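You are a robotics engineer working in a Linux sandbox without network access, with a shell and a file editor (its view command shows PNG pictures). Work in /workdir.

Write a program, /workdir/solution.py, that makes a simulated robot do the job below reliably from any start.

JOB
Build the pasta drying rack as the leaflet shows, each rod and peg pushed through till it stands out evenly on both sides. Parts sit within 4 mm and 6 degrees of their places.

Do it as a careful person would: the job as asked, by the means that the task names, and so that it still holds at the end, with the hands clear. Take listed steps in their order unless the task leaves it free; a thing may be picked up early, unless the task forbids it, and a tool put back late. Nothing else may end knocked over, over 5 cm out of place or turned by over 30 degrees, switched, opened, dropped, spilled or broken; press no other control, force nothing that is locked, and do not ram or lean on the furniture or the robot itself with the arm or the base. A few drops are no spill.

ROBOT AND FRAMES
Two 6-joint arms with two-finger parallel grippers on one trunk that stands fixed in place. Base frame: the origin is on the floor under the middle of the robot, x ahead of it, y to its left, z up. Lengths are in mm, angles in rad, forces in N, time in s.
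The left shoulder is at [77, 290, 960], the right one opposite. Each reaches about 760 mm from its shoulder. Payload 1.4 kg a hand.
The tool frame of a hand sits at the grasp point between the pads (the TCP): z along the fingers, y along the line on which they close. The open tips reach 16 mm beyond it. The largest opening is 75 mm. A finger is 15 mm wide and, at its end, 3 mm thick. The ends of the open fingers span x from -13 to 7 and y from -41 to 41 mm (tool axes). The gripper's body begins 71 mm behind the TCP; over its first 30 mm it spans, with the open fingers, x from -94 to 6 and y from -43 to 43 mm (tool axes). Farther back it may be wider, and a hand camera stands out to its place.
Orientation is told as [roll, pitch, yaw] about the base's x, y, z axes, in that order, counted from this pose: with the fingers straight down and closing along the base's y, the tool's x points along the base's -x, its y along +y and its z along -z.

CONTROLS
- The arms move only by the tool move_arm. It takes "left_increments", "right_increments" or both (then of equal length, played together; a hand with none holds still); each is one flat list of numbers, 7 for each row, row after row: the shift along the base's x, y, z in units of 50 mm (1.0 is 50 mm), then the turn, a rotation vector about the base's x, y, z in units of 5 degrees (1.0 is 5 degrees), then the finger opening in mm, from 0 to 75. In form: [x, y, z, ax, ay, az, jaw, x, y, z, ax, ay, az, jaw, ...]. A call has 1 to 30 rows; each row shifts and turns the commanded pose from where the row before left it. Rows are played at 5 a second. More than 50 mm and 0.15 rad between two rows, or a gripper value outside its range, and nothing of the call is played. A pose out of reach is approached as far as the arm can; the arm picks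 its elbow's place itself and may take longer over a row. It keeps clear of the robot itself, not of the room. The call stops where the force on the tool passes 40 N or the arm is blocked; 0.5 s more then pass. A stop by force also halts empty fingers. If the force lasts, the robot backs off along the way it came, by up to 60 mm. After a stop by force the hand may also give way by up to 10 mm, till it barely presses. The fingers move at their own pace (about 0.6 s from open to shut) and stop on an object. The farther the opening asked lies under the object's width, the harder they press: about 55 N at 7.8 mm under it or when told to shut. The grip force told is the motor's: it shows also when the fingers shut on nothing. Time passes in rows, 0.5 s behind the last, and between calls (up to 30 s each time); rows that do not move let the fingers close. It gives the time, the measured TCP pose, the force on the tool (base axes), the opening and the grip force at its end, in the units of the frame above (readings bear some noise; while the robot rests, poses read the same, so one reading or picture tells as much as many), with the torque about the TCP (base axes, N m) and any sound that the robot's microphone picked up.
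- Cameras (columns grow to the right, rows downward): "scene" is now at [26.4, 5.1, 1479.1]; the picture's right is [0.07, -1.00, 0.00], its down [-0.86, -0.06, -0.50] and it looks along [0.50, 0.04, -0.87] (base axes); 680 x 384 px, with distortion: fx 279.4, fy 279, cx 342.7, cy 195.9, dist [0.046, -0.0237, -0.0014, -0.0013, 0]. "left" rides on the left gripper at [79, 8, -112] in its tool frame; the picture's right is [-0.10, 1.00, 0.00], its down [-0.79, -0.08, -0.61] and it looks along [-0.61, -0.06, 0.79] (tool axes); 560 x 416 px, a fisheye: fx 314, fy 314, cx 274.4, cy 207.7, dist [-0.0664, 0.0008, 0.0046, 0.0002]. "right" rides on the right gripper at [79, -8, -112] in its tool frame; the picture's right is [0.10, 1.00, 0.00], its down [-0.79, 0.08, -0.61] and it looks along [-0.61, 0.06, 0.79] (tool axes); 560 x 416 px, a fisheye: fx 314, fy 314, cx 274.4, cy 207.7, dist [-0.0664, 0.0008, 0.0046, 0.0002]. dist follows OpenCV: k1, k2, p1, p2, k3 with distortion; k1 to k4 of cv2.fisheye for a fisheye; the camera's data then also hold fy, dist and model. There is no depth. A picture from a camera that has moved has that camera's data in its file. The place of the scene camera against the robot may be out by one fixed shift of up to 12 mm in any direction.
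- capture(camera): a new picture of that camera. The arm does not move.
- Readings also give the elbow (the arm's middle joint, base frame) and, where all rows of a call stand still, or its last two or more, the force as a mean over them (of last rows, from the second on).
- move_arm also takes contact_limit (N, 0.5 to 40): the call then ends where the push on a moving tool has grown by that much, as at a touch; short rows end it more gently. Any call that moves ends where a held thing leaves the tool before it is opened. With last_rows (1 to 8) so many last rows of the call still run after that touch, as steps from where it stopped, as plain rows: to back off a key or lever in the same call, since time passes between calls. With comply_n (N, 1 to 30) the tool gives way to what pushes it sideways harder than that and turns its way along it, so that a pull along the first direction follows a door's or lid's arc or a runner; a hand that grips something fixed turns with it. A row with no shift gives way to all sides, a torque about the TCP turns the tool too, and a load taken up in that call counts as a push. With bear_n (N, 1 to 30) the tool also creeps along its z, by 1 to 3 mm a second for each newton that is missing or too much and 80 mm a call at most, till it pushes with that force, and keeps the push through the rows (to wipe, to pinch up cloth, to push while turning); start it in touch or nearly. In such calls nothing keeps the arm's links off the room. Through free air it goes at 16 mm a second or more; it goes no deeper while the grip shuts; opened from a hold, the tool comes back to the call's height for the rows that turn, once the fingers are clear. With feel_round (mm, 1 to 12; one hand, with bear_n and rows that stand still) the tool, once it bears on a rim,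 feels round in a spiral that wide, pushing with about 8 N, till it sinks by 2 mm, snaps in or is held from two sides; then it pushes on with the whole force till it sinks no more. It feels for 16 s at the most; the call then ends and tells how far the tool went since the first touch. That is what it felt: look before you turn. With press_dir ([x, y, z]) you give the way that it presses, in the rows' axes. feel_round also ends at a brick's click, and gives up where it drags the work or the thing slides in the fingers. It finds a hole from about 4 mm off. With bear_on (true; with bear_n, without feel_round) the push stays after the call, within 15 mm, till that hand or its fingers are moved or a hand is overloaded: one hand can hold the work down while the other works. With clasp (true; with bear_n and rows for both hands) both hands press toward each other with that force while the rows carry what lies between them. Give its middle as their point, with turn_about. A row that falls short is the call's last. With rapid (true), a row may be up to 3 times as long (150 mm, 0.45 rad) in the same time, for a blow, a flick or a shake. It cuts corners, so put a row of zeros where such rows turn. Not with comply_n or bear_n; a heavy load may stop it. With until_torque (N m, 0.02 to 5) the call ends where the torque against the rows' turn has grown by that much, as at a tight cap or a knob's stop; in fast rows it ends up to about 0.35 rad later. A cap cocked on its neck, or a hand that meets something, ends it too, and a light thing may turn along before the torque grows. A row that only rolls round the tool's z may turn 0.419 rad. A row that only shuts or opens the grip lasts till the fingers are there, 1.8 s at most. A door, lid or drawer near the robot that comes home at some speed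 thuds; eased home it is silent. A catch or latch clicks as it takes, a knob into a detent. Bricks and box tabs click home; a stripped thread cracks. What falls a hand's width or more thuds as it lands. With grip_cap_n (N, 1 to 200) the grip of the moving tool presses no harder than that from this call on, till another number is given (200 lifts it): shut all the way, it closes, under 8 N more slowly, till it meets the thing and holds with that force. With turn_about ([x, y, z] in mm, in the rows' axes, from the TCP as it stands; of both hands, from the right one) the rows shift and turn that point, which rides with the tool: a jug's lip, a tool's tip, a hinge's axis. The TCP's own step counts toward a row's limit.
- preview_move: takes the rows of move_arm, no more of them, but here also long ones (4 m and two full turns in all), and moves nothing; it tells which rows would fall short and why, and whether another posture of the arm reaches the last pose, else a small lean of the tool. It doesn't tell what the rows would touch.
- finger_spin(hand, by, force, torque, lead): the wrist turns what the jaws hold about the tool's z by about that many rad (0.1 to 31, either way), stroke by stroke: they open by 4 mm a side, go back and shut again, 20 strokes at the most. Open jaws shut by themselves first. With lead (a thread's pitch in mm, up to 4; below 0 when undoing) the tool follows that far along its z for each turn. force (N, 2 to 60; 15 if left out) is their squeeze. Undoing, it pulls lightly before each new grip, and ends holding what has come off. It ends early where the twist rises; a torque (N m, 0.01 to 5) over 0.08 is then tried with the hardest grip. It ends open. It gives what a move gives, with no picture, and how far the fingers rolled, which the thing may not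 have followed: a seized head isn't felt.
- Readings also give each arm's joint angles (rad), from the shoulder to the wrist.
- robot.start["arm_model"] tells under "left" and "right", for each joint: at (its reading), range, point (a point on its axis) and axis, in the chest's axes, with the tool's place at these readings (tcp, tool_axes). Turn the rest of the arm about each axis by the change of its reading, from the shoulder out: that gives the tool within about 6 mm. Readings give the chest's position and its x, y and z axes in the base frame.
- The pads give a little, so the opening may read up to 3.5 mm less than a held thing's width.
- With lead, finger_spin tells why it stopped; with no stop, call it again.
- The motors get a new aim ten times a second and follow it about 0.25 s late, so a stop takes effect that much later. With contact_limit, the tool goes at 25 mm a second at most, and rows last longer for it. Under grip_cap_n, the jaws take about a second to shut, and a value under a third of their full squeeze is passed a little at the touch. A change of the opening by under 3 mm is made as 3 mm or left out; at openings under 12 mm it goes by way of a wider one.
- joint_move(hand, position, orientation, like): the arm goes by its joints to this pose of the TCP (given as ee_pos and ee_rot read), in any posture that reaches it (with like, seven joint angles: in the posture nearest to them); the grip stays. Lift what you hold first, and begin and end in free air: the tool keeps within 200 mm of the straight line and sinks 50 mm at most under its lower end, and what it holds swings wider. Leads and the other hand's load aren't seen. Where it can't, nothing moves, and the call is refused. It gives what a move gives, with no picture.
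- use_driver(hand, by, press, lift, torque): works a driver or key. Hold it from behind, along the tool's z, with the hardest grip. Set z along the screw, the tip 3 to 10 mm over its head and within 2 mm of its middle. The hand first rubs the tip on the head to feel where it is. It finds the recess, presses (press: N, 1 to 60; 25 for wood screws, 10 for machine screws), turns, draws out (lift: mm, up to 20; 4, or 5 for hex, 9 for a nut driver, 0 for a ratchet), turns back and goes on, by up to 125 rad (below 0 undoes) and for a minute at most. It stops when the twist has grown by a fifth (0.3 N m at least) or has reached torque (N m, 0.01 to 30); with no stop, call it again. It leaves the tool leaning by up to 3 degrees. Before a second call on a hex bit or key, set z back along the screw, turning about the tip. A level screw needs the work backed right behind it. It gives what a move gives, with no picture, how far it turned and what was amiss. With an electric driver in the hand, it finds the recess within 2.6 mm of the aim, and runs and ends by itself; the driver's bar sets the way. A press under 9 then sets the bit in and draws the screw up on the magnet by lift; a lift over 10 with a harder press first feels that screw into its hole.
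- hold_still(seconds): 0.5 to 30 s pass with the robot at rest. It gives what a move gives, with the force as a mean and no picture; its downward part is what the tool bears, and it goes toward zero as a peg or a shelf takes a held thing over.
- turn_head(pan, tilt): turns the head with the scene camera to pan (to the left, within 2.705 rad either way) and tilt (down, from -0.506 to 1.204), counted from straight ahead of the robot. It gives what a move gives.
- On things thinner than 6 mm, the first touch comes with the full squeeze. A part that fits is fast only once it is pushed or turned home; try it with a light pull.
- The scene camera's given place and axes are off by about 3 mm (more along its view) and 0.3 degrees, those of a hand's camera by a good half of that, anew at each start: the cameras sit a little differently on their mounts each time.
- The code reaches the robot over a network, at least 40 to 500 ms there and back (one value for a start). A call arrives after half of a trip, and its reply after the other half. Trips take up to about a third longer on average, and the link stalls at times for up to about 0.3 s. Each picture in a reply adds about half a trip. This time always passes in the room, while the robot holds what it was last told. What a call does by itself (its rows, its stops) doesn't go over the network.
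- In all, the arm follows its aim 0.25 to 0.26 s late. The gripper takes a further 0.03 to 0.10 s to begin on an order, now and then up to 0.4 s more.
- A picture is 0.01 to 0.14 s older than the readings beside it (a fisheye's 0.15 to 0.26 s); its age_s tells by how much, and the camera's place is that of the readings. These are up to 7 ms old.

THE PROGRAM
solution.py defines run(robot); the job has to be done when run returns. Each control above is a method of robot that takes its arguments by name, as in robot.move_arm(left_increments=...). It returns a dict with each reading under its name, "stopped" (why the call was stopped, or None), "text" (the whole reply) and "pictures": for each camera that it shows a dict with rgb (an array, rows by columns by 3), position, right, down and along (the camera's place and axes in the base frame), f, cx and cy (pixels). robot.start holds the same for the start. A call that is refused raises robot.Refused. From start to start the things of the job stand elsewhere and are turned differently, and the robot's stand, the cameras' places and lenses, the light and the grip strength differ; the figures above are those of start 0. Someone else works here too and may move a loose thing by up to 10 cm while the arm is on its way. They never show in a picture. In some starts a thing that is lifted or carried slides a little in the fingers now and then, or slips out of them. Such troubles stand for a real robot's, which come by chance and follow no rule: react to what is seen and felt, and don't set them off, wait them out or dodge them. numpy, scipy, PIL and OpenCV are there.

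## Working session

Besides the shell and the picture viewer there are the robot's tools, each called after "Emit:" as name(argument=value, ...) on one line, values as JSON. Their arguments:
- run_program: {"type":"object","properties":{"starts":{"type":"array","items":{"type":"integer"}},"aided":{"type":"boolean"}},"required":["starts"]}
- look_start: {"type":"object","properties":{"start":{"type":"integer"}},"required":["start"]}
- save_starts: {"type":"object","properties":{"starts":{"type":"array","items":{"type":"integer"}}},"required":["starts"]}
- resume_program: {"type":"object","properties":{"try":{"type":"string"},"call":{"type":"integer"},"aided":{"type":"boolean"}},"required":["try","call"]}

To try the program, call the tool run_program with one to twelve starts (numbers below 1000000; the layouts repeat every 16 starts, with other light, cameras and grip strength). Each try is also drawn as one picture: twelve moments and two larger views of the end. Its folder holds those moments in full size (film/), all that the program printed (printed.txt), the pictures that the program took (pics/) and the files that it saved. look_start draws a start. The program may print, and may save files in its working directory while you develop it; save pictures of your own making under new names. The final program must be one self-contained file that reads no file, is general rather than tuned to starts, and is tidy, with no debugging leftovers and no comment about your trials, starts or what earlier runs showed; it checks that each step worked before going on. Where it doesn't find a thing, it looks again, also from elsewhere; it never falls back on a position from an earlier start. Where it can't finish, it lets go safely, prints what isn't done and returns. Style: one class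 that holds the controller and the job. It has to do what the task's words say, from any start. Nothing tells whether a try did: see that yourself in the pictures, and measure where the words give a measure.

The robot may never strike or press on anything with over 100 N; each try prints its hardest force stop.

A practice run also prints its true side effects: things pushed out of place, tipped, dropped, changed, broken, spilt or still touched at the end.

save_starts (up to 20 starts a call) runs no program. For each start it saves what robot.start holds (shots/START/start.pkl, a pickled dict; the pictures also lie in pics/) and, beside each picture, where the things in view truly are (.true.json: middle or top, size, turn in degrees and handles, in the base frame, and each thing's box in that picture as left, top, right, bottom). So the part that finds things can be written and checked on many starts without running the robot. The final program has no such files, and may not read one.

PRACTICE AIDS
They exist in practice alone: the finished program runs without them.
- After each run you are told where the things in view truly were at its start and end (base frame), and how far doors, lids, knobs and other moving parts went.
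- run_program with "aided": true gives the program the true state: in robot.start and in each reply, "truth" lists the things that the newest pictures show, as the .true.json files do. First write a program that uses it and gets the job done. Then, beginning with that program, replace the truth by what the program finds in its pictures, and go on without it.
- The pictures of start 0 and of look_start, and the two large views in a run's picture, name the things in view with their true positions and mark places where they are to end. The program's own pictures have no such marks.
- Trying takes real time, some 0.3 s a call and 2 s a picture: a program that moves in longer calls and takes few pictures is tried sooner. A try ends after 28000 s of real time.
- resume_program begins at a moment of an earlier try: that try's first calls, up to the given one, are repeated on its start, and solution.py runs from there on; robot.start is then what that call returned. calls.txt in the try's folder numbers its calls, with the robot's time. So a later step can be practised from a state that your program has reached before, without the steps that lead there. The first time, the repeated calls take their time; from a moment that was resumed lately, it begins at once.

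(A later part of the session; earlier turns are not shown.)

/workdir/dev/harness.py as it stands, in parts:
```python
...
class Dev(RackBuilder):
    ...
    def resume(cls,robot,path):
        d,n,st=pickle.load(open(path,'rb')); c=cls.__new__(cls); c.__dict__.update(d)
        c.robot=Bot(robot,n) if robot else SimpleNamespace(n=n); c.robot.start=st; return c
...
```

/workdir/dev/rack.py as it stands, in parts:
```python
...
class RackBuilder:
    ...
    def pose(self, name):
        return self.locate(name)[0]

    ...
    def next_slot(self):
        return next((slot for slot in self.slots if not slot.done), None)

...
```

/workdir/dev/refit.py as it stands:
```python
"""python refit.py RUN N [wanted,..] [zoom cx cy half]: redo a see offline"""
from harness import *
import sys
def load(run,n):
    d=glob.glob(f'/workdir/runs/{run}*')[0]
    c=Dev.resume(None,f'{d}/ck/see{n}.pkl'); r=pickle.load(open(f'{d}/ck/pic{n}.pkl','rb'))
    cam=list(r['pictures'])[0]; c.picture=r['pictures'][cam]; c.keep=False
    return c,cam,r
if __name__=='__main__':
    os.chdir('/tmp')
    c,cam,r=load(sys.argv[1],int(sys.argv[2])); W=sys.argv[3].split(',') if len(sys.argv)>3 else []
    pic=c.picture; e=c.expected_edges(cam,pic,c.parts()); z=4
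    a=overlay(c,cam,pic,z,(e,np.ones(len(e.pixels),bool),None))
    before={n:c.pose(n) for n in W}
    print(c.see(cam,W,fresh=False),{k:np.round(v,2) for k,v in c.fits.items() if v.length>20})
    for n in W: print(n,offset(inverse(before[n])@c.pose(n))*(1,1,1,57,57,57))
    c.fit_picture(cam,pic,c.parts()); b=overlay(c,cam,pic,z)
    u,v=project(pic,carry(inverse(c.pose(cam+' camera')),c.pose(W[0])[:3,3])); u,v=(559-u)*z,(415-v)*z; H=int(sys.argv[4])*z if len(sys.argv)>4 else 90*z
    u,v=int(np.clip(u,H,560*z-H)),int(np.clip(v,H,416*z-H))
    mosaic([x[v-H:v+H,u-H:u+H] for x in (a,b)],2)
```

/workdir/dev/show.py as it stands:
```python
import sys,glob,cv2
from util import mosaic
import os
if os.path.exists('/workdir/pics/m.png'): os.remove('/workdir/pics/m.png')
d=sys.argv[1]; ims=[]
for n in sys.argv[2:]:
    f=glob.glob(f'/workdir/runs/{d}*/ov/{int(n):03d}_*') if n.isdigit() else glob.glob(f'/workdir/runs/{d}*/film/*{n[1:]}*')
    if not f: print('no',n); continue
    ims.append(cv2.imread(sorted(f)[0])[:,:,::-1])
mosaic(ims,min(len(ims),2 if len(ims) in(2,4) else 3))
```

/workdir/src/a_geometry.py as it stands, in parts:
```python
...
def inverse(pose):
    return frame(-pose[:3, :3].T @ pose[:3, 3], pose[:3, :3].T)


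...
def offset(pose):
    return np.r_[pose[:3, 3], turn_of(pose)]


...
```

```bash
cd /workdir/dev && python refit.py 027_start35 315 "peg 1" 70; cp ../pics/m.png ../pics/a.png; python refit.py 027_start35 309 "peg 1" 70; python -c "
import cv2,numpy as np
cv2.imwrite('/workdir/pics/m.png',np.vstack([cv2.imread('/workdir/pics/a.png'),cv2.imread('/workdir/pics/m.png')]))"; grep -v ' see ' ../runs/027_start35/log.txt | head -60 | cut -c1-200; cat ../runs/027_start35/printed.txt | tail -5
```

```text
[] {'base': array([  0.97, 259.12,   0.  ]), 'beam': array([  0.96, 271.36,   0.  ]), 'upright 0': array([  0.92, 845.37,   0.  ]), 'rod 1': array([  1.  , 119.49,  11.07]), 'rod 2': array([ 1.  , 58.92, 10.  ]), 'peg 1': array([  0.95, 159.5 ,  -2.13])}
peg 1 [-0.12 -0.2   0.2   0.03  0.01  0.01]
[] {'beam': array([  0.86, 904.82,   0.  ]), 'upright 0': array([  0.88, 290.78,   0.  ]), 'peg 1': array([  0.87, 130.46,  -4.75])}
peg 1 [-1.24  7.34 -2.63  5.12 -0.   -0.34]
[6] spots base 0 [np.float64(0.92)]
[6] spots beam 0 [np.float64(0.91)]
[6] spots upright 0 [np.float64(0.87), np.float64(0.84)]
[6] spots rod 0 [np.float64(0.88), np.float64(0.87), np.float64(0.86), np.float64(0.82), np.float64(0.8)]
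[8] spots peg 0 [np.float64(0.31), np.float64(0.2)]
[8] spots peg 1 [np.float64(0.72), np.float64(0.67)]
[10] spots peg 0 [np.float64(0.24)]
[10] spots peg 1 [np.float64(0.53)]
[12] spots peg 0 [np.float64(0.18)]
[12] spots peg 1 [np.float64(0.4)]
[15] spots peg 0 [np.float64(0.72)]
[17] tip upright 0 [-322.87  274.22  -11.12] [55.32 87.58 87.55] [0.42 0.42 0.46]
[23] grasp upright 0 25 [-0.85 -0.46 -0.83]
[24] grasp upright 0 0 [0.1  0.05 0.1 ]
[25] closed upright 0 35.4
[32] grasp upright 0 25 [ 1.18  0.79 -0.17]
[33] grasp upright 0 0 [ 0.53  0.37 -0.22]
[34] closed upright 0 35.5
[44] sight ['upright 0', 'base'] [] [0.47 0.42 0.48]
[47] tip upright 0 [3.12 4.15 1.38] [ 0.7  -0.49 -0.04] [0.35 0.31 0.3 ]
[50] tip upright 0 [-2.56 -1.18 -0.05] [-0.33  0.23  0.24] [0.3  0.29 0.26]
[53] tip upright 0 [-2.34 -3.15  2.66] [-0.75  0.35 -0.31] [0.35 0.31 0.32]
[56] tip upright 0 [-0.21  0.46 -2.43] [ 0.02 -0.06 -0.06] [0.35 0.32 0.37]
[59] tip upright 0 [ -0.07   0.4  -13.9 ] [ 0.11 -0.19 -0.09] [0.41 0.41 0.61]
[62] tip upright 0 [ -0.1   -0.52 -18.85] [ 0.19 -0.14 -0.24] [0.38 0.38 0.28]
[62] drive -4.0 0.0 1.1506151638733542
[65] tip upright 0 [ -0.05  -0.63 -18.9 ] [ 0.63 -0.03 -0.  ] [0.35 0.38 0.27]
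[65] drive -4.0 3.6054306147113477 1.0953853292323004
[68] tip upright 0 [ -0.24  -0.46 -19.18] [ 1.05 -0.14  0.25] [0.34 0.37 0.26]
[68] drive -4.0 7.172200345173957 0.8229125522685905
[70] tip upright 0 [ -0.24  -0.46 -19.18] [ 1.05 -0.14  0.25] [0.34 0.37 0.26]
[71] inspect upright 0 [] [  0.92 622.53   0.  ]
[72] inspect upright 0 [] [  0.9  973.27   0.  ]
[72] tip upright 0 [ -0.83   0.02 -18.95] [ 0.2  -0.11 -0.54] [0.41 0.4  0.26]
[72] DONE upright 0 t=171 real=109
[72] tip upright 1 [  63.49 -219.15  -11.14] [ 79.04 -51.37 -51.18] [0.23 0.53 0.42]
[79] grasp upright 1 25 [-0.35 -0.65 -0.31]
[80] grasp upright 1 0 [0.72 0.98 0.65]
[81] closed upright 1 35.5
[90] grasp upright 1 25 [2.33 0.44 0.74]
[91] grasp upright 1 0 [ 0.44  0.78 -0.55]
[92] closed upright 1 35.5
[100] sight ['upright 1', 'base'] [] [0.45 0.6  0.57]
[102] sight ['upright 1', 'base'] [] [0.4  0.48 0.48]
[105] tip upright 1 [0.02 0.12 3.68] [ 0.14 -0.05 -0.05] [0.38 0.44 0.47]
[108] tip upright 1 [-1.74 -4.34  6.17] [-0.86  0.28  0.06] [0.37 0.45 0.44]
[111] tip upright 1 [ 0.26 -1.22 -1.96] [-0.16 -0.03 -0.07] [0.33 0.39 0.4 ]
[114] tip upright 1 [ 0.12 -0.04 -5.06] [ 0.21 -0.04 -0.14] [0.35 0.44 0.34]
[117] tip upright 1 [  0.58  -0.01 -14.79] [ 0.03  0.04 -0.01] [0.36 0.47 0.4 ]
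[120] tip upright 1 [  0.56  -0.46 -18.93] [-0.02  0.01 -0.08] [0.35 0.46 0.32]
[120] drive -4.0 0.0 1.0743945508349384
[123] tip upright 1 [  0.28  -0.31 -18.89] [ 0.22 -0.   -0.04] [0.36 0.44 0.34]
[123] drive -4.0 3.5520761855844567 1.1131278014835289
[126] tip upright 1 [  0.14  -0.34 -18.76] [ 0.87 -0.04  0.26] [0.38 0.49 0.35]
[126] drive -4.0 7.131265646622927 1.2357722047996162
[129] tip upright 1 [  0.47  -0.08 -18.64] [ 1.35 -0.18 -0.02] [0.41 0.48 0.37]
[129] drive -4.0 8.0 1.3602298832139041
[132] tip upright 1 [ -0.08   0.35 -10.27] [ 0.29 -0.1  -0.08] [0.47 0.52 0.41]
[135] tip upright 1 [  0.36  -0.51 -18.84] [-0.14 -0.13 -0.05] [0.42 0.47 0.38]
[135] drive -4.0 0.0 1.1647965080741471
Trouble: no free way for the left hand.
Giving up.
Not done: the hands are not clear, as no free way for the left hand.
Not done, or not confirmed: the peg at 112 mm along the base, the peg at -112 mm along the base, the rod at 76 mm along the base, the rod at 38 mm along the base, the rod at 0 mm along the base, the r
real 559 s
```

View /workdir/pics/m.png

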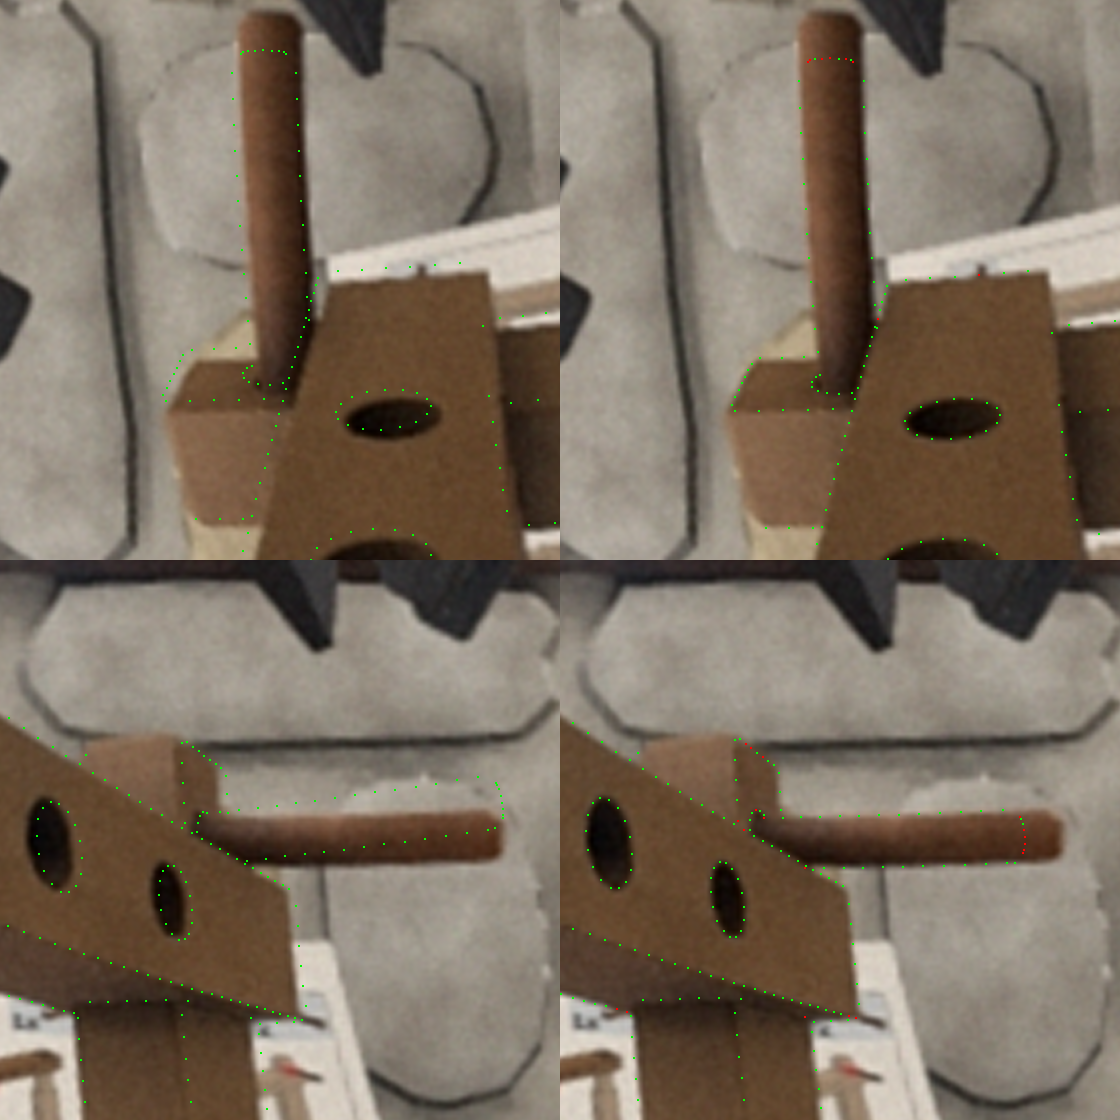

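```bash
cd /workdir && grep -v -e ' see ' -e ' grasp ' runs/027_start33/log.txt | sed 's/np.float64//g' | cut -c1-130 | awk -F'[][]' '($2+0)<=440' | head -190
```

```text
[5] spots base 0 [(0.9)]
[5] spots beam 0 [(0.85)]
[5] spots upright 0 [(0.87), (0.86)]
[5] spots rod 0 [(0.89), (0.85), (0.79), (0.79), (0.77)]
[7] spots peg 0 [(0.49), (0.48)]
[15] tip upright 1 [ 302.42 -204.36  -10.91] [ 78.27 -52.85 -52.81] [0.22 0.3  0.3 ]
[23] closed upright 1 35.3
[24] TEXT stopped in row 6 (left hand): the held thing left the tool; the commanded pose is now the measured one
[24] STOPPED move_arm stopped in row 6 (left hand): the held thing left the tool; the commanded pose is now the measured one
Trouble: the upright 1 slipped out of the fingers.
[24] tip upright 1 [ 301.78 -205.35   34.88] [ 78.02 -53.15 -52.9 ] [1.9  4.81 2.58]
[26] spots upright 0 [(0.83)]
[30] tip upright 0 [ 336.6  -388.22  -11.01] [ 67.23 -72.31 -72.22] [0.38 0.4  0.33]
[37] closed upright 0 35.3
[46] closed upright 0 21.6
[56] sight ['upright 0', 'base'] [] [0.38 1.41 0.48]
[58] sight ['upright 0', 'base'] [] [0.32 0.38 0.31]
[61] tip upright 0 [3.18 2.3  2.8 ] [ 0.41 -0.47  0.14] [0.64 0.58 0.51]
[64] tip upright 0 [-3.26  0.86 -0.44] [-0.06  0.57 -0.  ] [0.71 0.61 0.57]
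[67] tip upright 0 [-1.31  0.89 -1.78] [ 0.26 -0.01 -0.31] [0.75 0.63 0.57]
[70] tip upright 0 [ 0.16  0.9  -1.94] [ 0.09 -0.14 -0.09] [0.76 0.64 0.59]
[73] tip upright 0 [ -0.59   0.56 -11.46] [ 0.11  0.01 -0.12] [0.88 0.71 0.64]
[76] tip upright 0 [ -0.81   0.73 -20.71] [ 0.2   0.24 -0.12] [0.96 0.75 0.79]
[76] drive -4.0 0.0 -0.7090262955902631
[78] tip upright 0 [ -0.81   0.73 -20.71] [ 0.2   0.24 -0.12] [0.96 0.75 0.79]
[79] inspect upright 0 [] [  0.96 559.84   0.  ]
[80] inspect upright 0 [] [  0.9 810.8   0. ]
[80] tip upright 0 [  0.16  -0.11 -19.76] [-0.2  -0.27 -0.16] [0.68 0.51 0.4 ]
[80] DONE upright 0 t=216 real=124
[80] tip upright 1 [-84.57 206.95 -10.88] [57.79 84.48 84.62] [0.38 0.67 0.6 ]
Trouble: the upright 1 cannot be seen in the expected place.
[86] spots upright 0 [(0.81)]
[89] tip upright 1 [  19.09 -205.34  -12.13] [ 77.7  -53.43 -53.18] [0.51 1.48 1.14]
[96] closed upright 1 35.3
[107] closed upright 1 21.6
[116] sight ['upright 1', 'base'] [] [0.23 0.52 0.49]
[118] sight ['upright 1', 'base'] [] [0.14 0.29 0.29]
[121] tip upright 1 [2.88 4.44 1.98] [ 0.63 -0.47  0.32] [0.24 0.36 0.28]
[124] tip upright 1 [-0.65 -0.23 -1.65] [-0.06  0.04  0.23] [0.23 0.34 0.26]
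[127] tip upright 1 [  0.24  -0.12 -10.46] [ 0.28 -0.48  0.35] [0.28 0.37 0.29]
[130] tip upright 1 [ -0.3   -0.04 -19.62] [0.1  0.06 0.43] [0.29 0.36 0.3 ]
[130] drive -4.0 0.0 0.37799958069929573
[132] tip upright 1 [ -0.3   -0.04 -19.62] [0.1  0.06 0.43] [0.29 0.36 0.3 ]
[133] inspect upright 1 [] [  0.96 586.18   0.  ]
[134] inspect upright 1 [] [  0.93 839.97   0.  ]
[134] tip upright 1 [ -0.26  -0.26 -19.79] [-0.22  0.05  0.81] [0.32 0.47 0.32]
[134] DONE upright 1 t=369 real=212
[134] tip beam [-109.98  172.35 -245.67] [-101.64  111.81 -245.79] [ 0.14 -0.01 15.68] [1.43 0.66 1.65] [0.68 0.4  0.29]
Trouble: no free way for the right hand.
[140] tip beam [-109.98  172.35 -245.67] [-101.64  111.81 -245.79] [ 0.14 -0.01 15.68] [1.43 0.66 1.65] [0.68 0.4  0.29]
[149] closed beam 39.8
[155] sight ['beam', 'upright 0'] [] [0.31 0.85 0.42]
[157] sight ['beam', 'upright 0'] [] [0.35 0.34 0.24]
[159] sight ['beam', 'upright 1'] [] [0.23 0.46 0.26]
[162] tip beam [ 1.48 -0.27  1.13] [1.48 0.44 2.09] [-0.18  0.25 -0.18] [0.47 0.53 0.31] [0.33 0.67 0.26]
[165] tip beam [-0.57 -0.01 -0.14] [-0.57  0.08 -1.04] [ 0.22 -0.23 -0.02] [0.5  0.55 0.31] [0.32 0.68 0.23]
[168] tip beam [ -1.03   0.9  -11.32] [ -1.02   0.09 -11.  ] [-0.16  0.08  0.21] [1.15 0.95 0.34] [0.42 1.1  0.3 ]
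[171] tip beam [ -1.19   1.08 -29.18] [ -1.19   0.13 -29.13] [-0.04  0.01  0.24] [1.29 1.05 0.44] [0.43 1.08 0.29]
[171] drive 27.228184280767195 0.0 24.84726967495762
[174] tip beam [ -0.43   0.57 -44.33] [ -0.43   0.06 -44.13] [0.15 0.05 0.13] [0.51 0.28 0.34] [0.18 0.14 0.11]
[174] drive 10.42363483747881 -1.6666402240667029 9.769450596165775
[177] tip beam [ -0.49   0.76 -53.8 ] [ -0.49   0.01 -54.39] [ 0.28 -0.15  0.19] [0.51 0.33 0.33] [0.16 0.14 0.14]
[177] drive -4.0 -2.124569192985827 -0.09657209455250548
[179] tip beam [ -0.49   0.76 -53.8 ] [ -0.49   0.01 -54.39] [ 0.28 -0.15  0.19] [0.51 0.33 0.33] [0.16 0.14 0.14]
[180] inspect beam [] [  0.92 557.17   0.  ]
[181] inspect beam [] [  0.95 979.99   0.  ]
[181] tip beam [ -0.32   0.05 -54.14] [ -0.32   0.25 -54.69] [ 0.12 -0.14 -0.05] [0.5  0.28 0.35] [0.17 0.16 0.18]
[181] DONE beam t=485 real=277
[181] tip peg 0 [  25.67 -116.79 -206.29] [ 0.1  -0.01 15.44] [1.67 0.99 0.73]
[190] closed peg 0 8.7
[197] sight ['peg 0', 'upright 0'] [] [0.4  0.68 0.47]
[200] tip peg 0 [ 2.11 -3.81  0.58] [-0.17  0.06 -0.14] [0.33 0.63 0.4 ]
[203] tip peg 0 [0.88 1.13 0.91] [ 0.23 -0.02  0.11] [0.27 0.55 0.33]
[206] tip peg 0 [-0.46  1.68  0.8 ] [ 0.11 -0.13  0.06] [0.25 0.5  0.29]
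[209] tip peg 0 [ 0.19 11.81  0.57] [ 0.09 -0.16  0.07] [0.27 0.59 0.52]
[211] tip peg 0 [ 0.19 11.81  0.57] [ 0.09 -0.    0.07] [0.27 0.59 0.52]
[212] inspect peg 0 [] [  0.67 157.28  11.88]
[213] inspect peg 0 [] [ 0.94 84.56 -3.57]
[213] tip peg 0 [ 0.36 14.54  0.38] [ 2.98  0.03 -3.41] [0.27 0.52 0.35]
[226] closed peg 0 8.4
[226] tip peg 0 [ 1.14 12.    0.04] [ 0.55  0.04 -4.77] [1.26 2.29 3.39]
[229] sight ['peg 0', 'upright 0'] [] [0.16 1.27 0.42]
[231] sight ['peg 0', 'upright 0'] [] [0.16 1.03 0.41]
[233] sight ['peg 0', 'upright 0'] [] [0.16 0.97 0.41]
[233] tip peg 0 [ 0.69 13.3  -0.99] [-0.07 -0.06 -4.28] [0.16 0.97 0.41]
[238] tip peg 0 [ 0.18 23.24 -0.47] [-0.03  0.3  -1.9 ] [0.21 0.26 0.5 ]
[238] drive 16.35142007583825 0.0 22.763334079575323
[241] tip peg 0 [ 0.16 24.01 -0.18] [ 0.04 -0.05 -2.28] [0.22 0.48 0.57]
[241] drive 11.381667039787661 4.488339802615951 21.99399598304808
[244] tip peg 0 [-0.66 24.51 -0.11] [-0.17  0.11 -0.01] [0.21 0.26 0.42]
[247] tip peg 0 [-0.43 24.81  0.15] [ 0.83 -0.13 -0.88] [0.22 0.27 0.6 ]
[247] drive 10.743832307698616 0.0 21.191391478219927
[250] tip peg 0 [-0.35 26.08 -0.34] [-0.24 -0.1  -1.15] [0.23 0.26 0.63]
[250] drive 10.595695739109964 7.3132914193649174 19.924772732572627
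[253] tip peg 0 [-1.1  24.51 -2.82] [-2.67  0.16  0.58] [0.33 0.72 1.92]
[257] tip peg 0 [-0.57 25.35  0.14] [ 0.56 -0.02 -0.3 ] [0.26 0.25 0.68]
[257] drive 10.747476455176312 0.0 20.654190134673584
[260] tip peg 0 [-0.23 26.9  -0.56] [-1.23  0.25 -1.04] [0.22 0.39 0.67]
[260] drive 10.327095067336792 6.93469957564809 19.09890143535153
[263] tip peg 0 [-0.67 25.94 -0.19] [-0.58  0.25 -0.07] [0.24 0.26 0.45]
[266] tip peg 0 [-0.49 26.92 -0.12] [-0.04 -0.02 -0.47] [0.27 0.31 0.61]
[266] drive 10.030438946512351 0.0 19.07650758658172
[269] tip peg 0 [-0.31 28.87 -0.52] [-1.   -0.2  -0.63] [0.25 0.29 0.61]
[269] drive 9.53825379329086 6.332248048048557 17.134341772489186
[272] tip peg 0 [-0.84 28.95  1.11] [0.38 0.07 0.05] [0.28 0.29 0.93]
[275] tip peg 0 [-0.22 30.2  -0.57] [-0.96  0.25 -0.72] [0.23 0.24 0.67]
[275] drive 0.0 0.0 15.803394369043708
[278] tip peg 0 [-0.64 29.94 -0.04] [-0.31  0.6  -0.02] [0.21 0.24 0.49]
[281] tip peg 0 [-0.28 31.11 -0.48] [-0.84  0.26 -0.4 ] [0.22 0.39 0.7 ]
[281] drive 0.0 0.0 14.886403345327317
[284] tip peg 0 [-0.71 30.56 -0.19] [-0.69  0.14  0.27] [0.17 0.28 0.48]
[287] tip peg 0 [-0.19 31.63 -0.62] [-0.77  0.41 -0.51] [0.2  0.4  0.67]
[287] drive 0.0 0.0 14.370234340189704
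[290] tip peg 0 [-1.65 27.74  1.24] [0.66 0.32 1.11] [0.29 0.4  1.45]
[293] tip peg 0 [-0.59 28.03 -0.39] [-0.66  0.38 -0.04] [0.31 0.32 0.58]
[293] drive 9.128633509362558 0.0 17.966985432425837
[296] tip peg 0 [ 0.06 30.2  -1.16] [-2.22  0.14 -1.29] [0.2  0.34 0.58]
[296] drive 0.0 6.186846346144295 15.800301255962289
[300] tip peg 0 [-0.49 29.92 -0.14] [-0.38  0.46 -0.61] [0.22 0.32 0.45]
[303] tip peg 0 [-0.54 31.12 -1.16] [-2.07  0.39 -0.3 ] [0.21 0.27 0.56]
[303] drive 0.0 0.0 14.880950495718238
[307] tip peg 0 [-0.79 30.73 -0.28] [-1.    0.5   0.23] [0.2  0.32 0.45]
Trouble: the peg 0 jams.
[307] tip peg 0 [-0.78 30.73 -0.29] [-1.   -0.    0.23] [0.2  0.32 0.45]
[313] tip peg 0 [-0.78 30.73 -0.29] [-1.   -0.    0.23] [0.2  0.32 0.45]
[314] inspect peg 0 [] [ 0.31 42.44  3.88]
[315] inspect peg 0 [] [ 0.41 25.27  3.87]
[319] inspect peg 0 [] [  0.85 110.14  15.8 ]
[319] tip peg 0 [ 0.2  30.2  -0.06] [-0.29  0.01 -1.32] [0.33 0.61 0.49]
[327] closed peg 0 8.4
[327] tip peg 0 [ 0.97 27.38  0.07] [ 0.29  0.01 -1.83] [1.12 2.23 3.27]
[331] sight ['peg 0', 'upright 0'] [] [0.22 0.22 0.46]
[331] tip peg 0 [ 0.6  28.17  0.34] [ 2.18  0.41 -1.56] [0.22 0.22 0.46]
[336] tip peg 0 [-0.18 43.97 -0.75] [-0.95  0.18 -0.07] [0.21 0.17 0.4 ]
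[336] drive 0.0 0.0 2.033558266877293
[339] tip peg 0 [ 0.14 47.46  1.08] [ 1.37  0.17 -0.33] [0.21 0.2  0.34]
[339] drive 0.0 1.423490786814105 -1.4571905689392253
[342] tip peg 0 [-0.5  47.88  0.44] [ 0.73 -0.12  0.13] [0.23 0.19 0.32]
[342] drive 0.0 0.40345738855664726 -1.8777368456107055
[345] tip peg 0 [-0.72 47.94  0.34] [0.79 0.32 0.46] [0.22 0.19 0.32]
[345] drive 0.0 -0.9109584033708464 -1.939204625641871
[348] tip peg 0 [-1.03 47.87  0.41] [0.35 0.24 0.28] [0.33 0.22 0.91]
[348] drive 0.0 -2.268401641320156 -1.8711255993287992
[351] tip peg 0 [-0.91 46.8   0.13] [0.43 0.26 0.35] [0.25 0.21 0.39]
[351] drive 0.0 -3.5781895608503156 -0.8022250002380034
[353] tip peg 0 [-0.91 46.8   0.13] [0.43 0.   0.35] [0.25 0.21 0.39]
[354] inspect peg 0 [] [  1.   183.27  24.9 ]
[355] inspect peg 0 [] [ 0.81 52.38 15.65]
[355] tip peg 0 [-0.74 46.76  0.21] [ 0.5  -0.    0.13] [0.28 0.22 0.39]
[355] DONE peg 0 t=818 real=515
[355] tip peg 1 [ 248.43 -132.86 -208.44] [ 0.32 -0.01  6.63] [2.24 2.46 1.09]
[366] closed peg 1 8.4
[373] sight ['peg 1', 'upright 1'] [] [0.35 0.38 0.28]
[376] tip peg 1 [ 0.54 -7.01  0.59] [-0.16 -0.32  0.03] [0.13 0.26 0.25]
[379] tip peg 1 [-0.72  0.75  1.01] [ 0.23  0.18 -0.11] [0.11 0.23 0.23]
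[382] tip peg 1 [-0.13  1.11  0.77] [-0.03  0.13 -0.17] [0.1  0.22 0.22]
[385] tip peg 1 [-0.13 11.68 -0.17] [-0.62  0.16  0.24] [0.13 0.35 0.46]
[387] tip peg 1 [-0.12 11.68 -0.17] [-0.62  0.    0.24] [0.13 0.35 0.46]
[388] inspect peg 1 [] [ 1.   85.25 14.01]
[389] inspect peg 1 [] [  0.87 141.33  -0.77]
[389] tip peg 1 [-0.04 11.92 -0.03] [ 5.28 -0.02  1.45] [0.27 0.58 0.27]
[399] closed peg 1 8.4
[399] tip peg 1 [-0.7  11.61 -0.04] [ 3.25 -0.03  4.69] [1.14 2.26 3.23]
[402] sight ['peg 1', 'upright 1'] [] [0.14 0.83 0.4 ]
[402] tip peg 1 [-0.47 11.34  0.13] [ 3.62 -0.11  4.68] [0.14 0.83 0.4 ]
[407] tip peg 1 [ 0.22 25.89 -0.09] [-0.47  0.26  0.27] [0.21 0.2  0.5 ]
[407] drive 17.329845686397597 0.0 20.109546940462813
[410] tip peg 1 [ 0.23 35.4  -0.07] [-0.25  0.01 -0.07] [0.18 0.23 0.62]
[410] drive 10.054773470231407 1.9457908778456512 10.60100960021397
[413] tip peg 1 [ 0.21 46.24  0.22] [ 0.45 -0.01 -0.38] [0.16 0.2  0.76]
[413] drive 0.0 2.328156168833446 -0.24454982685553261
[415] tip peg 1 [ 0.21 46.24  0.22] [ 0.45 -0.   -0.38] [0.16 0.2  0.76]
[416] inspect peg 1 [] [  0.57 162.58  13.25]
[417] inspect peg 1 [] [ 0.55 44.61  8.6 ]
[417] tip peg 1 [ 0.88 46.32  0.05] [ 0.1  -0.   -0.95] [0.21 0.28 0.9 ]
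[417] DONE peg 1 t=975 real=619
[417] tip rod 0 [-283.75 -180.69 -185.4 ] [ 0.18 -0.02 15.14] [1.14 1.44 1.12]
[427] closed rod 0 10.6
[433] sight ['rod 0', 'beam'] [] [1.33 1.47 0.48]
[435] sight ['rod 0', 'beam'] [] [0.23 1.31 0.25]
[437] sight ['rod 0', 'beam'] [] [0.17 1.17 0.24]
[440] tip rod 0 [-1.31 -4.28 -0.06] [0.13 0.25 0.06] [0.19 1.23 0.89]
The rack is built.
real 1113 s
```

```bash
cd /workdir/dev && cat > t18.py <<'E'
from refit import *
import sys
run=sys.argv[1]
d=glob.glob(f'/workdir/runs/{run}*')[0]
ns=sorted(int(os.path.basename(f)[3:-4]) for f in glob.glob(d+'/ck/see*.pkl'))
b0=None
for n in ns:
    if not int(sys.argv[2])<=n<=int(sys.argv[3]): continue
    c=Dev.resume(None,f'{d}/ck/see{n}.pkl'); c.note=lambda *w:None
    b=c.pose('base'); b0=b if b0 is None else b0
    s=''
    for h in HANDS:
        if c.arms[h].holds:
            k,p=c.load(h); sl=c.next_slot()
            try:
                t=inverse(c.aim(sl,0))@c.pose(h)
                s+=f"{h[0]} {c.arms[h].holds} gap {c.arms[h].gap} sq {c.arms[h].squeeze} out-of-pad {np.arcsin(p[1,1])/DEG:.1f} hand-yaw {np.arcsin(t[1,1])/DEG:.1f} lean {np.arctan2(t[1,2],-t[2,2])/DEG:.1f} tcp {t[:3,3].round(1)} inhand {inverse(p)[:3,3].round(1)} F {np.round(c.reading[h+'_force'],1)}"
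            except Exception as e: s+=str(e)
    print(n,'base',(offset(inverse(b0)@b)*(1,1,1,57,57,57)).round(1)[[0,1,3,5]],s)
E
python t18.py 027_start33 212 345 | cut -c1-230; python show.py 027_start33 240 241 249 250 286 287
```

```text
212 base [0. 0. 0. 0.] 
213 base [ 0.3 -0.1  0.   0. ] 
219 base [ 0.3 -0.1 -0.   0.1] 
222 base [ 0.1  0.2 -0.   0.1] 
227 base [ 0.1  0.  -0.   0. ] r peg 0 gap 8.4 sq 200 out-of-pad -0.0 hand-yaw -4.7 lean 10.5 tcp [ -5.3 -69.2   9.1] inhand [  0.  -35.4   9.8] F [-2.1  0.7 -0.2]
229 base [ 0.  0. -0.  0.] r peg 0 gap 8.4 sq 200 out-of-pad -0.4 hand-yaw -4.7 lean 10.5 tcp [ -4.4 -68.6   8.8] inhand [  0.1 -35.4   9.6] F [-2.6 -0.2 -0.4]
231 base [ 0.1 -0.1  0.   0. ] r peg 0 gap 8.4 sq 200 out-of-pad -0.4 hand-yaw -4.7 lean 10.5 tcp [ -4.6 -68.5   8.4] inhand [  0.1 -35.7   9.8] F [-1.7  0.2  0.1]
233 base [ 0.  -0.1  0.1  0. ] r peg 0 gap 8.4 sq 200 out-of-pad -0.4 hand-yaw -4.7 lean 10.5 tcp [ -4.5 -68.6   8.3] inhand [  0.1 -36.    9.4] F [-2.8 -0.2  0.2]
237 base [0.2 0.1 0.  0. ] r peg 0 gap 9.0 sq 8 out-of-pad -0.0 hand-yaw -0.6 lean 10.5 tcp [ -0.4 -53.7   8.9] inhand [  0.1 -36.2   9.1] F [-1.9 -0.7 -0.3]
238 base [-0. -0.  0.  0.] r peg 0 gap 9.0 sq 8 out-of-pad 0.1 hand-yaw -1.8 lean 10.4 tcp [ -2.  -57.6   8.8] inhand [  0.1 -36.4   9.1] F [-1.9 -0.7 -0.3]
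240 base [0.8 0.1 0.  0. ] r peg 0 gap 9.2 sq 8 out-of-pad 0.3 hand-yaw -0.1 lean 8.5 tcp [ -0.2 -51.3   8.2] inhand [  0.1 -37.1   8. ] F [-4.5 -1.9  0.2]
241 base [ 0.6  0.1 -0.  -0. ] r peg 0 gap 9.2 sq 8 out-of-pad 0.9 hand-yaw -1.9 lean 8.9 tcp [ -2.8 -57.1   8.9] inhand [  0.1 -37.1   8.5] F [-4.5 -1.9  0.2]
243 base [ 0.5  0.1 -0.  -0. ] r peg 0 gap 9.2 sq 8 out-of-pad 0.4 hand-yaw -0.3 lean 8.5 tcp [ -0.8 -66.9   8. ] inhand [  0.1 -37.3   8.2] F [-0.1  0.9 -0.8]
244 base [0.2 0.2 0.  0.1] r peg 0 gap 9.2 sq 8 out-of-pad 0.5 hand-yaw 0.9 lean 8.1 tcp [  0.3 -62.8   7.8] inhand [  0.1 -37.2   8.3] F [-0.1  0.9 -0.8]
246 base [0.6 0.  0.  0. ] r peg 0 gap 9.2 sq 8 out-of-pad 1.4 hand-yaw 1.0 lean 7.7 tcp [ -0.3 -51.8   8. ] inhand [  0.2 -37.6   7.8] F [-3.2 -1.   0.3]
247 base [0.4 0.1 0.  0. ] r peg 0 gap 9.2 sq 8 out-of-pad 1.8 hand-yaw -0.3 lean 8.2 tcp [ -2.  -55.9   8.4] inhand [  0.2 -37.7   8.1] F [-3.2 -1.   0.3]
249 base [1.2 0.2 0.  0. ] r peg 0 gap 9.2 sq 8 out-of-pad 1.1 hand-yaw 0.4 lean 4.9 tcp [ -0.5 -49.9   8.4] inhand [  0.2 -37.1   7.9] F [-4.4 -3.4  0.3]
250 base [2.  1.8 0.1 0.7] r peg 0 gap 9.2 sq 8 out-of-pad 1.4 hand-yaw -0.5 lean 3.8 tcp [ -1.9 -55.    9.4] inhand [  0.2 -37.1   8.1] F [-4.4 -3.4  0.3]
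252 base [1.9 1.9 0.1 0.7] r peg 0 gap 9.2 sq 8 out-of-pad 0.9 hand-yaw 0.5 lean 3.8 tcp [ -0.4 -65.1   7.2] inhand [  0.1 -36.9   7.6] F [1.9 0.7 0.2]
253 base [1.9 1.5 0.1 0.9] r peg 0 gap 9.2 sq 8 out-of-pad 0.1 hand-yaw 1.8 lean 3.4 tcp [  1.1 -60.3   6.7] inhand [  0.2 -38.2   8.8] F [1.9 0.7 0.2]
256 base [2.1 1.3 0.1 0.9] r peg 0 gap 9.2 sq 8 out-of-pad 1.4 hand-yaw 1.3 lean 5.6 tcp [  0.1 -49.7   7.5] inhand [  0.1 -35.8   7.2] F [-4.6 -1.3 -0.4]
257 base [2.5 1.4 0.1 1.2] r peg 0 gap 9.2 sq 8 out-of-pad 1.6 hand-yaw 0.2 lean 5.7 tcp [ -1.5 -54.3   7.9] inhand [  0.1 -35.6   7.6] F [-4.6 -1.3 -0.4]
259 base [3.4 1.4 0.1 1.2] r peg 0 gap 9.2 sq 8 out-of-pad 0.5 hand-yaw 0.2 lean 2.9 tcp [ -0.1 -48.2   7.6] inhand [  0.2 -35.8   7.4] F [-4.5 -3.  -0.3]
260 base [4.2 3.4 0.1 1.7] r peg 0 gap 9.2 sq 8 out-of-pad 0.8 hand-yaw -0.5 lean 1.6 tcp [ -1.2 -53.4   8.8] inhand [  0.2 -35.7   7.6] F [-4.5 -3.  -0.3]
262 base [4.4 3.4 0.1 1.7] r peg 0 gap 9.2 sq 8 out-of-pad 0.9 hand-yaw 0.4 lean 2.4 tcp [ -0.4 -62.8   7.2] inhand [  0.2 -35.6   7.4] F [2.3 0.9 0.1]
263 base [4.8 2.9 0.2 2.3] r peg 0 gap 9.2 sq 8 out-of-pad 1.0 hand-yaw 1.5 lean 2.0 tcp [  0.5 -58.6   7. ] inhand [  0.2 -35.5   7.7] F [2.3 0.9 0.1]
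265 base [5.3 2.6 0.2 2.3] r peg 0 gap 9.2 sq 8 out-of-pad 2.0 hand-yaw 1.6 lean 2.0 tcp [ -0.2 -48.    6.9] inhand [  0.3 -35.1   6.6] F [-4.7 -0.9  1. ]
266 base [5.9 2.5 0.1 2.8] r peg 0 gap 9.2 sq 8 out-of-pad 2.3 hand-yaw 0.7 lean 2.1 tcp [ -1.4 -52.2   7.3] inhand [  0.3 -35.2   6.9] F [-4.7 -0.9  1. ]
268 base [6.5 2.5 0.1 2.8] r peg 0 gap 9.2 sq 8 out-of-pad 1.1 hand-yaw 0.9 lean 0.0 tcp [  0.1 -47.4   7.1] inhand [  0.3 -35.4   6.7] F [-4.4 -2.7 -0.2]
269 base [7.3 3.  0.1 3.4] r peg 0 gap 9.2 sq 8 out-of-pad 1.3 hand-yaw 0.2 lean -0.8 tcp [ -0.9 -51.3   7.9] inhand [  0.3 -35.3   6.9] F [-4.4 -2.7 -0.2]
271 base [7.8 3.2 0.1 3.4] r peg 0 gap 9.2 sq 8 out-of-pad 1.1 hand-yaw 0.6 lean -0.3 tcp [ -0.2 -60.6   6.8] inhand [  0.3 -36.1   7. ] F [1.9 0.8 0.2]
272 base [8.  2.6 0.1 3.9] r peg 0 gap 9.2 sq 8 out-of-pad 1.0 hand-yaw 1.4 lean -0.6 tcp [  0.6 -57.1   6.6] inhand [  0.3 -36.1   7.1] F [1.9 0.8 0.2]
274 base [9.8 0.9 0.1 3.6] r peg 0 gap 9.2 sq 8 out-of-pad 1.8 hand-yaw 1.7 lean -2.2 tcp [  0.3 -43.    7.1] inhand [  0.3 -36.    6.6] F [-5.  -2.5  1.1]
275 base [10.5  2.8  0.1  4.5] r peg 0 gap 9.2 sq 8 out-of-pad 1.8 hand-yaw 0.3 lean -2.8 tcp [ -1.3 -50.7   7.8] inhand [  0.3 -36.    6.7] F [-5.  -2.5  1.1]
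277 base [10.6  2.9  0.1  4.5] r peg 0 gap 9.2 sq 8 out-of-pad 1.4 hand-yaw 1.1 lean -2.3 tcp [ -0.  -58.9   6.9] inhand [  0.3 -36.4   7. ] F [1.  0.6 0.6]
278 base [10.9  2.6  0.1  4.8] r peg 0 gap 9.2 sq 8 out-of-pad 1.3 hand-yaw 2.0 lean -2.5 tcp [  0.8 -55.5   6.6] inhand [  0.3 -36.3   7.2] F [1.  0.6 0.6]
280 base [11.7  2.5  0.1  4.8] r peg 0 gap 9.2 sq 8 out-of-pad 2.0 hand-yaw 2.0 lean -3.5 tcp [  0.4 -42.9   7.4] inhand [  0.3 -36.2   6.7] F [-5.  -2.9  0.4]
281 base [12.7  3.1  0.1  5.3] r peg 0 gap 9.2 sq 8 out-of-pad 2.4 hand-yaw 0.8 lean -3.9 tcp [ -1.  -48.6   8.2] inhand [  0.3 -36.2   7.1] F [-5.  -2.9  0.4]
283 base [12.7  3.1  0.1  5.3] r peg 0 gap 9.2 sq 8 out-of-pad 1.5 hand-yaw 1.2 lean -3.4 tcp [ -0.1 -58.8   6.8] inhand [  0.4 -36.4   7.2] F [ 1.   1.  -0.6]
284 base [12.9  2.6  0.1  5.7] r peg 0 gap 9.2 sq 8 out-of-pad 1.5 hand-yaw 2.3 lean -3.9 tcp [  0.8 -54.2   6.5] inhand [  0.4 -36.3   7.4] F [ 1.   1.  -0.6]
286 base [13.7  2.3  0.1  5.7] r peg 0 gap 9.2 sq 8 out-of-pad 2.1 hand-yaw 2.2 lean -4.6 tcp [  0.4 -42.7   7.3] inhand [  0.4 -35.9   6.8] F [-5.2 -2.2  0.6]
287 base [14.5  2.4  0.   6.1] r peg 0 gap 9.2 sq 8 out-of-pad 2.3 hand-yaw 0.9 lean -4.6 tcp [ -1.  -48.2   8. ] inhand [  0.4 -35.8   7.1] F [-5.2 -2.2  0.6]
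289 base [14.1  2.5  0.1  6.1] r peg 0 gap 9.2 sq 8 out-of-pad 1.4 hand-yaw 1.1 lean -3.6 tcp [  0.2 -58.3   6.8] inhand [  0.4 -36.4   7.1] F [0.6 1.8 0.7]
290 base [14.3  2.2  0.1  6.3] r peg 0 gap 9.2 sq 8 out-of-pad -0.6 hand-yaw 2.1 lean -4.1 tcp [  1.1 -54.3   6.8] inhand [  0.5 -35.3   7.8] F [0.6 1.8 0.7]
292 base [14.4  2.   0.1  6.3] r peg 0 gap 9.2 sq 8 out-of-pad 1.7 hand-yaw 1.3 lean -5.5 tcp [ -0.3 -44.9   7.6] inhand [  0.1 -32.6   7. ] F [-4.8 -1.8  0.3]
293 base [14.6  2.   0.1  6.4] r peg 0 gap 9.2 sq 8 out-of-pad 1.9 hand-yaw 0.6 lean -5.3 tcp [ -1.1 -47.5   7.7] inhand [  0.1 -32.6   7.1] F [-4.8 -1.8  0.3]
295 base [15.3  2.1  0.1  6.3] r peg 0 gap 9.2 sq 8 out-of-pad 0.8 hand-yaw 0.5 lean -7.9 tcp [  0.  -39.3   7.6] inhand [  0.2 -32.4   6.6] F [-5.4 -3.2  0.7]
296 base [16.3  3.9  0.1  6.9] r peg 0 gap 9.2 sq 8 out-of-pad 1.0 hand-yaw -0.8 lean -8.9 tcp [ -1.5 -46.3   8.9] inhand [  0.2 -32.3   6.8] F [-5.4 -3.2  0.7]
298 base [16.4  4.1  0.1  7. ] r peg 0 gap 9.2 sq 8 out-of-pad 0.4 hand-yaw 0.1 lean -7.3 tcp [  0.  -55.8   6.3] inhand [  0.2 -32.7   6.2] F [0.3 1.5 0. ]
299 base [17.   3.4  0.1  7.5] r peg 0 gap 9.2 sq 8 out-of-pad 0.4 hand-yaw 0.9 lean -7.5 tcp [  0.7 -52.4   6.4] inhand [  0.2 -32.7   6.2] F [0.3 1.5 0. ]
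300 base [17.4  2.7  0.1  7.4] r peg 0 gap 9.2 sq 8 out-of-pad 1.5 hand-yaw 0.9 lean -7.4 tcp [ -0.9 -48.5   6.8] inhand [  0.2 -32.5   6.4] F [0.3 1.5 0. ]
302 base [17.6  2.7  0.   7.6] r peg 0 gap 9.2 sq 8 out-of-pad 2.2 hand-yaw 1.7 lean -8.8 tcp [ -0.2 -40.1   7.1] inhand [  0.2 -32.4   6.3] F [-6.2 -2.5  0.6]
303 base [18.3  2.9 -0.   8. ] r peg 0 gap 9.2 sq 8 out-of-pad 2.3 hand-yaw 0.8 lean -9.1 tcp [ -1.2 -44.2   7.9] inhand [  0.2 -32.3   6.5] F [-6.2 -2.5  0.6]
305 base [18.2  3.   0.   8. ] r peg 0 gap 9.2 sq 8 out-of-pad 1.3 hand-yaw 1.0 lean -7.3 tcp [ -0.1 -55.6   6.3] inhand [  0.2 -32.8   6.2] F [0.9 0.5 1.3]
306 base [18.4  2.7  0.   8.2] r peg 0 gap 9.2 sq 8 out-of-pad 1.2 hand-yaw 2.0 lean -7.8 tcp [  1.  -51.4   6.3] inhand [  0.2 -32.8   6.1] F [0.9 0.5 1.3]
307 base [18.6  2.5  0.   8.2] r peg 0 gap 9.2 sq 8 out-of-pad 1.8 hand-yaw 2.1 lean -7.6 tcp [ -0.2 -47.8   7.1] inhand [  0.2 -32.7   6.2] F [0.9 0.5 1.3]
314 base [18.6  2.6  0.   8.3] 
315 base [18.4  4.1  0.3  8. ] 
319 base [18.3  3.8  0.3  8.2] 
322 base [18.   3.9  0.3  8.2] 
325 base [18.1  4.2  0.3  8.3] 
328 base [18.1  4.2  0.3  8.3] r peg 0 gap 8.4 sq 200 out-of-pad -0.0 hand-yaw -1.8 lean 20.5 tcp [ -1.6 -53.1   9.9] inhand [  0.  -34.4  10.2] F [-1.9 -0.4  0.7]
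331 base [18.   4.1  0.3  8.3] r peg 0 gap 8.4 sq 200 out-of-pad -0.2 hand-yaw -1.8 lean 20.5 tcp [ -1.3 -52.2   9.3] inhand [  0.  -34.3  10.8] F [-2.6 -0.7  0.2]
335 base [18.5  3.7  0.2  8.3] r peg 0 gap 9.2 sq 8 out-of-pad -0.2 hand-yaw 0.0 lean 18.3 tcp [  0.2 -34.4  11.3] inhand [  0.  -34.1  11.3] F [-3.2 -0.2  0.2]
336 base [18.5  3.6  0.1  8.3] r peg 0 gap 9.2 sq 8 out-of-pad -0.9 hand-yaw -0.1 lean 18.1 tcp [  0.2 -35.5  11.3] inhand [ -0.  -34.1  11.1] F [-3.2 -0.2  0.2]
338 base [18.3  3.9  0.1  8.4] r peg 0 gap 9.2 sq 8 out-of-pad 0.3 hand-yaw 0.0 lean 18.7 tcp [ -0.2 -32.1  11.3] inhand [  0.  -34.3  11.3] F [-3.4 -1.   0.3]
339 base [18.5  4.   0.1  8.3] r peg 0 gap 9.2 sq 8 out-of-pad 0.4 hand-yaw -0.0 lean 18.8 tcp [ -0.3 -32.3  11.4] inhand [ -0.  -33.9  11.7] F [-3.4 -1.   0.3]
341 base [19.2  3.6  0.2  8.2] r peg 0 gap 9.2 sq 8 out-of-pad -0.4 hand-yaw 0.2 lean 17.5 tcp [  0.4 -32.6  11.4] inhand [ -0.  -33.8  11.6] F [ 2.2 -0.3 -1.7]
342 base [19.1  3.9  0.1  8.2] r peg 0 gap 9.2 sq 8 out-of-pad -0.6 hand-yaw 0.3 lean 17.6 tcp [  0.4 -32.3  11.4] inhand [ -0.  -33.7  11.6] F [ 2.2 -0.3 -1.7]
344 base [19.4  3.6  0.2  8.1] r peg 0 gap 9.2 sq 8 out-of-pad 0.5 hand-yaw 0.1 lean 17.3 tcp [ -0.3 -33.5  11.5] inhand [ -0.  -33.7  11.8] F [-0.2  0.2 -1.5]
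345 base [19.3  3.6  0.2  8.1] r peg 0 gap 9.2 sq 8 out-of-pad -0.1 hand-yaw 0.2 lean 17.5 tcp [ -0.1 -33.1  11.1] inhand [ -0.1 -33.7  11.5] F [-0.2  0.2 -1.5]
```

View /workdir/runs/027_start33/film.png

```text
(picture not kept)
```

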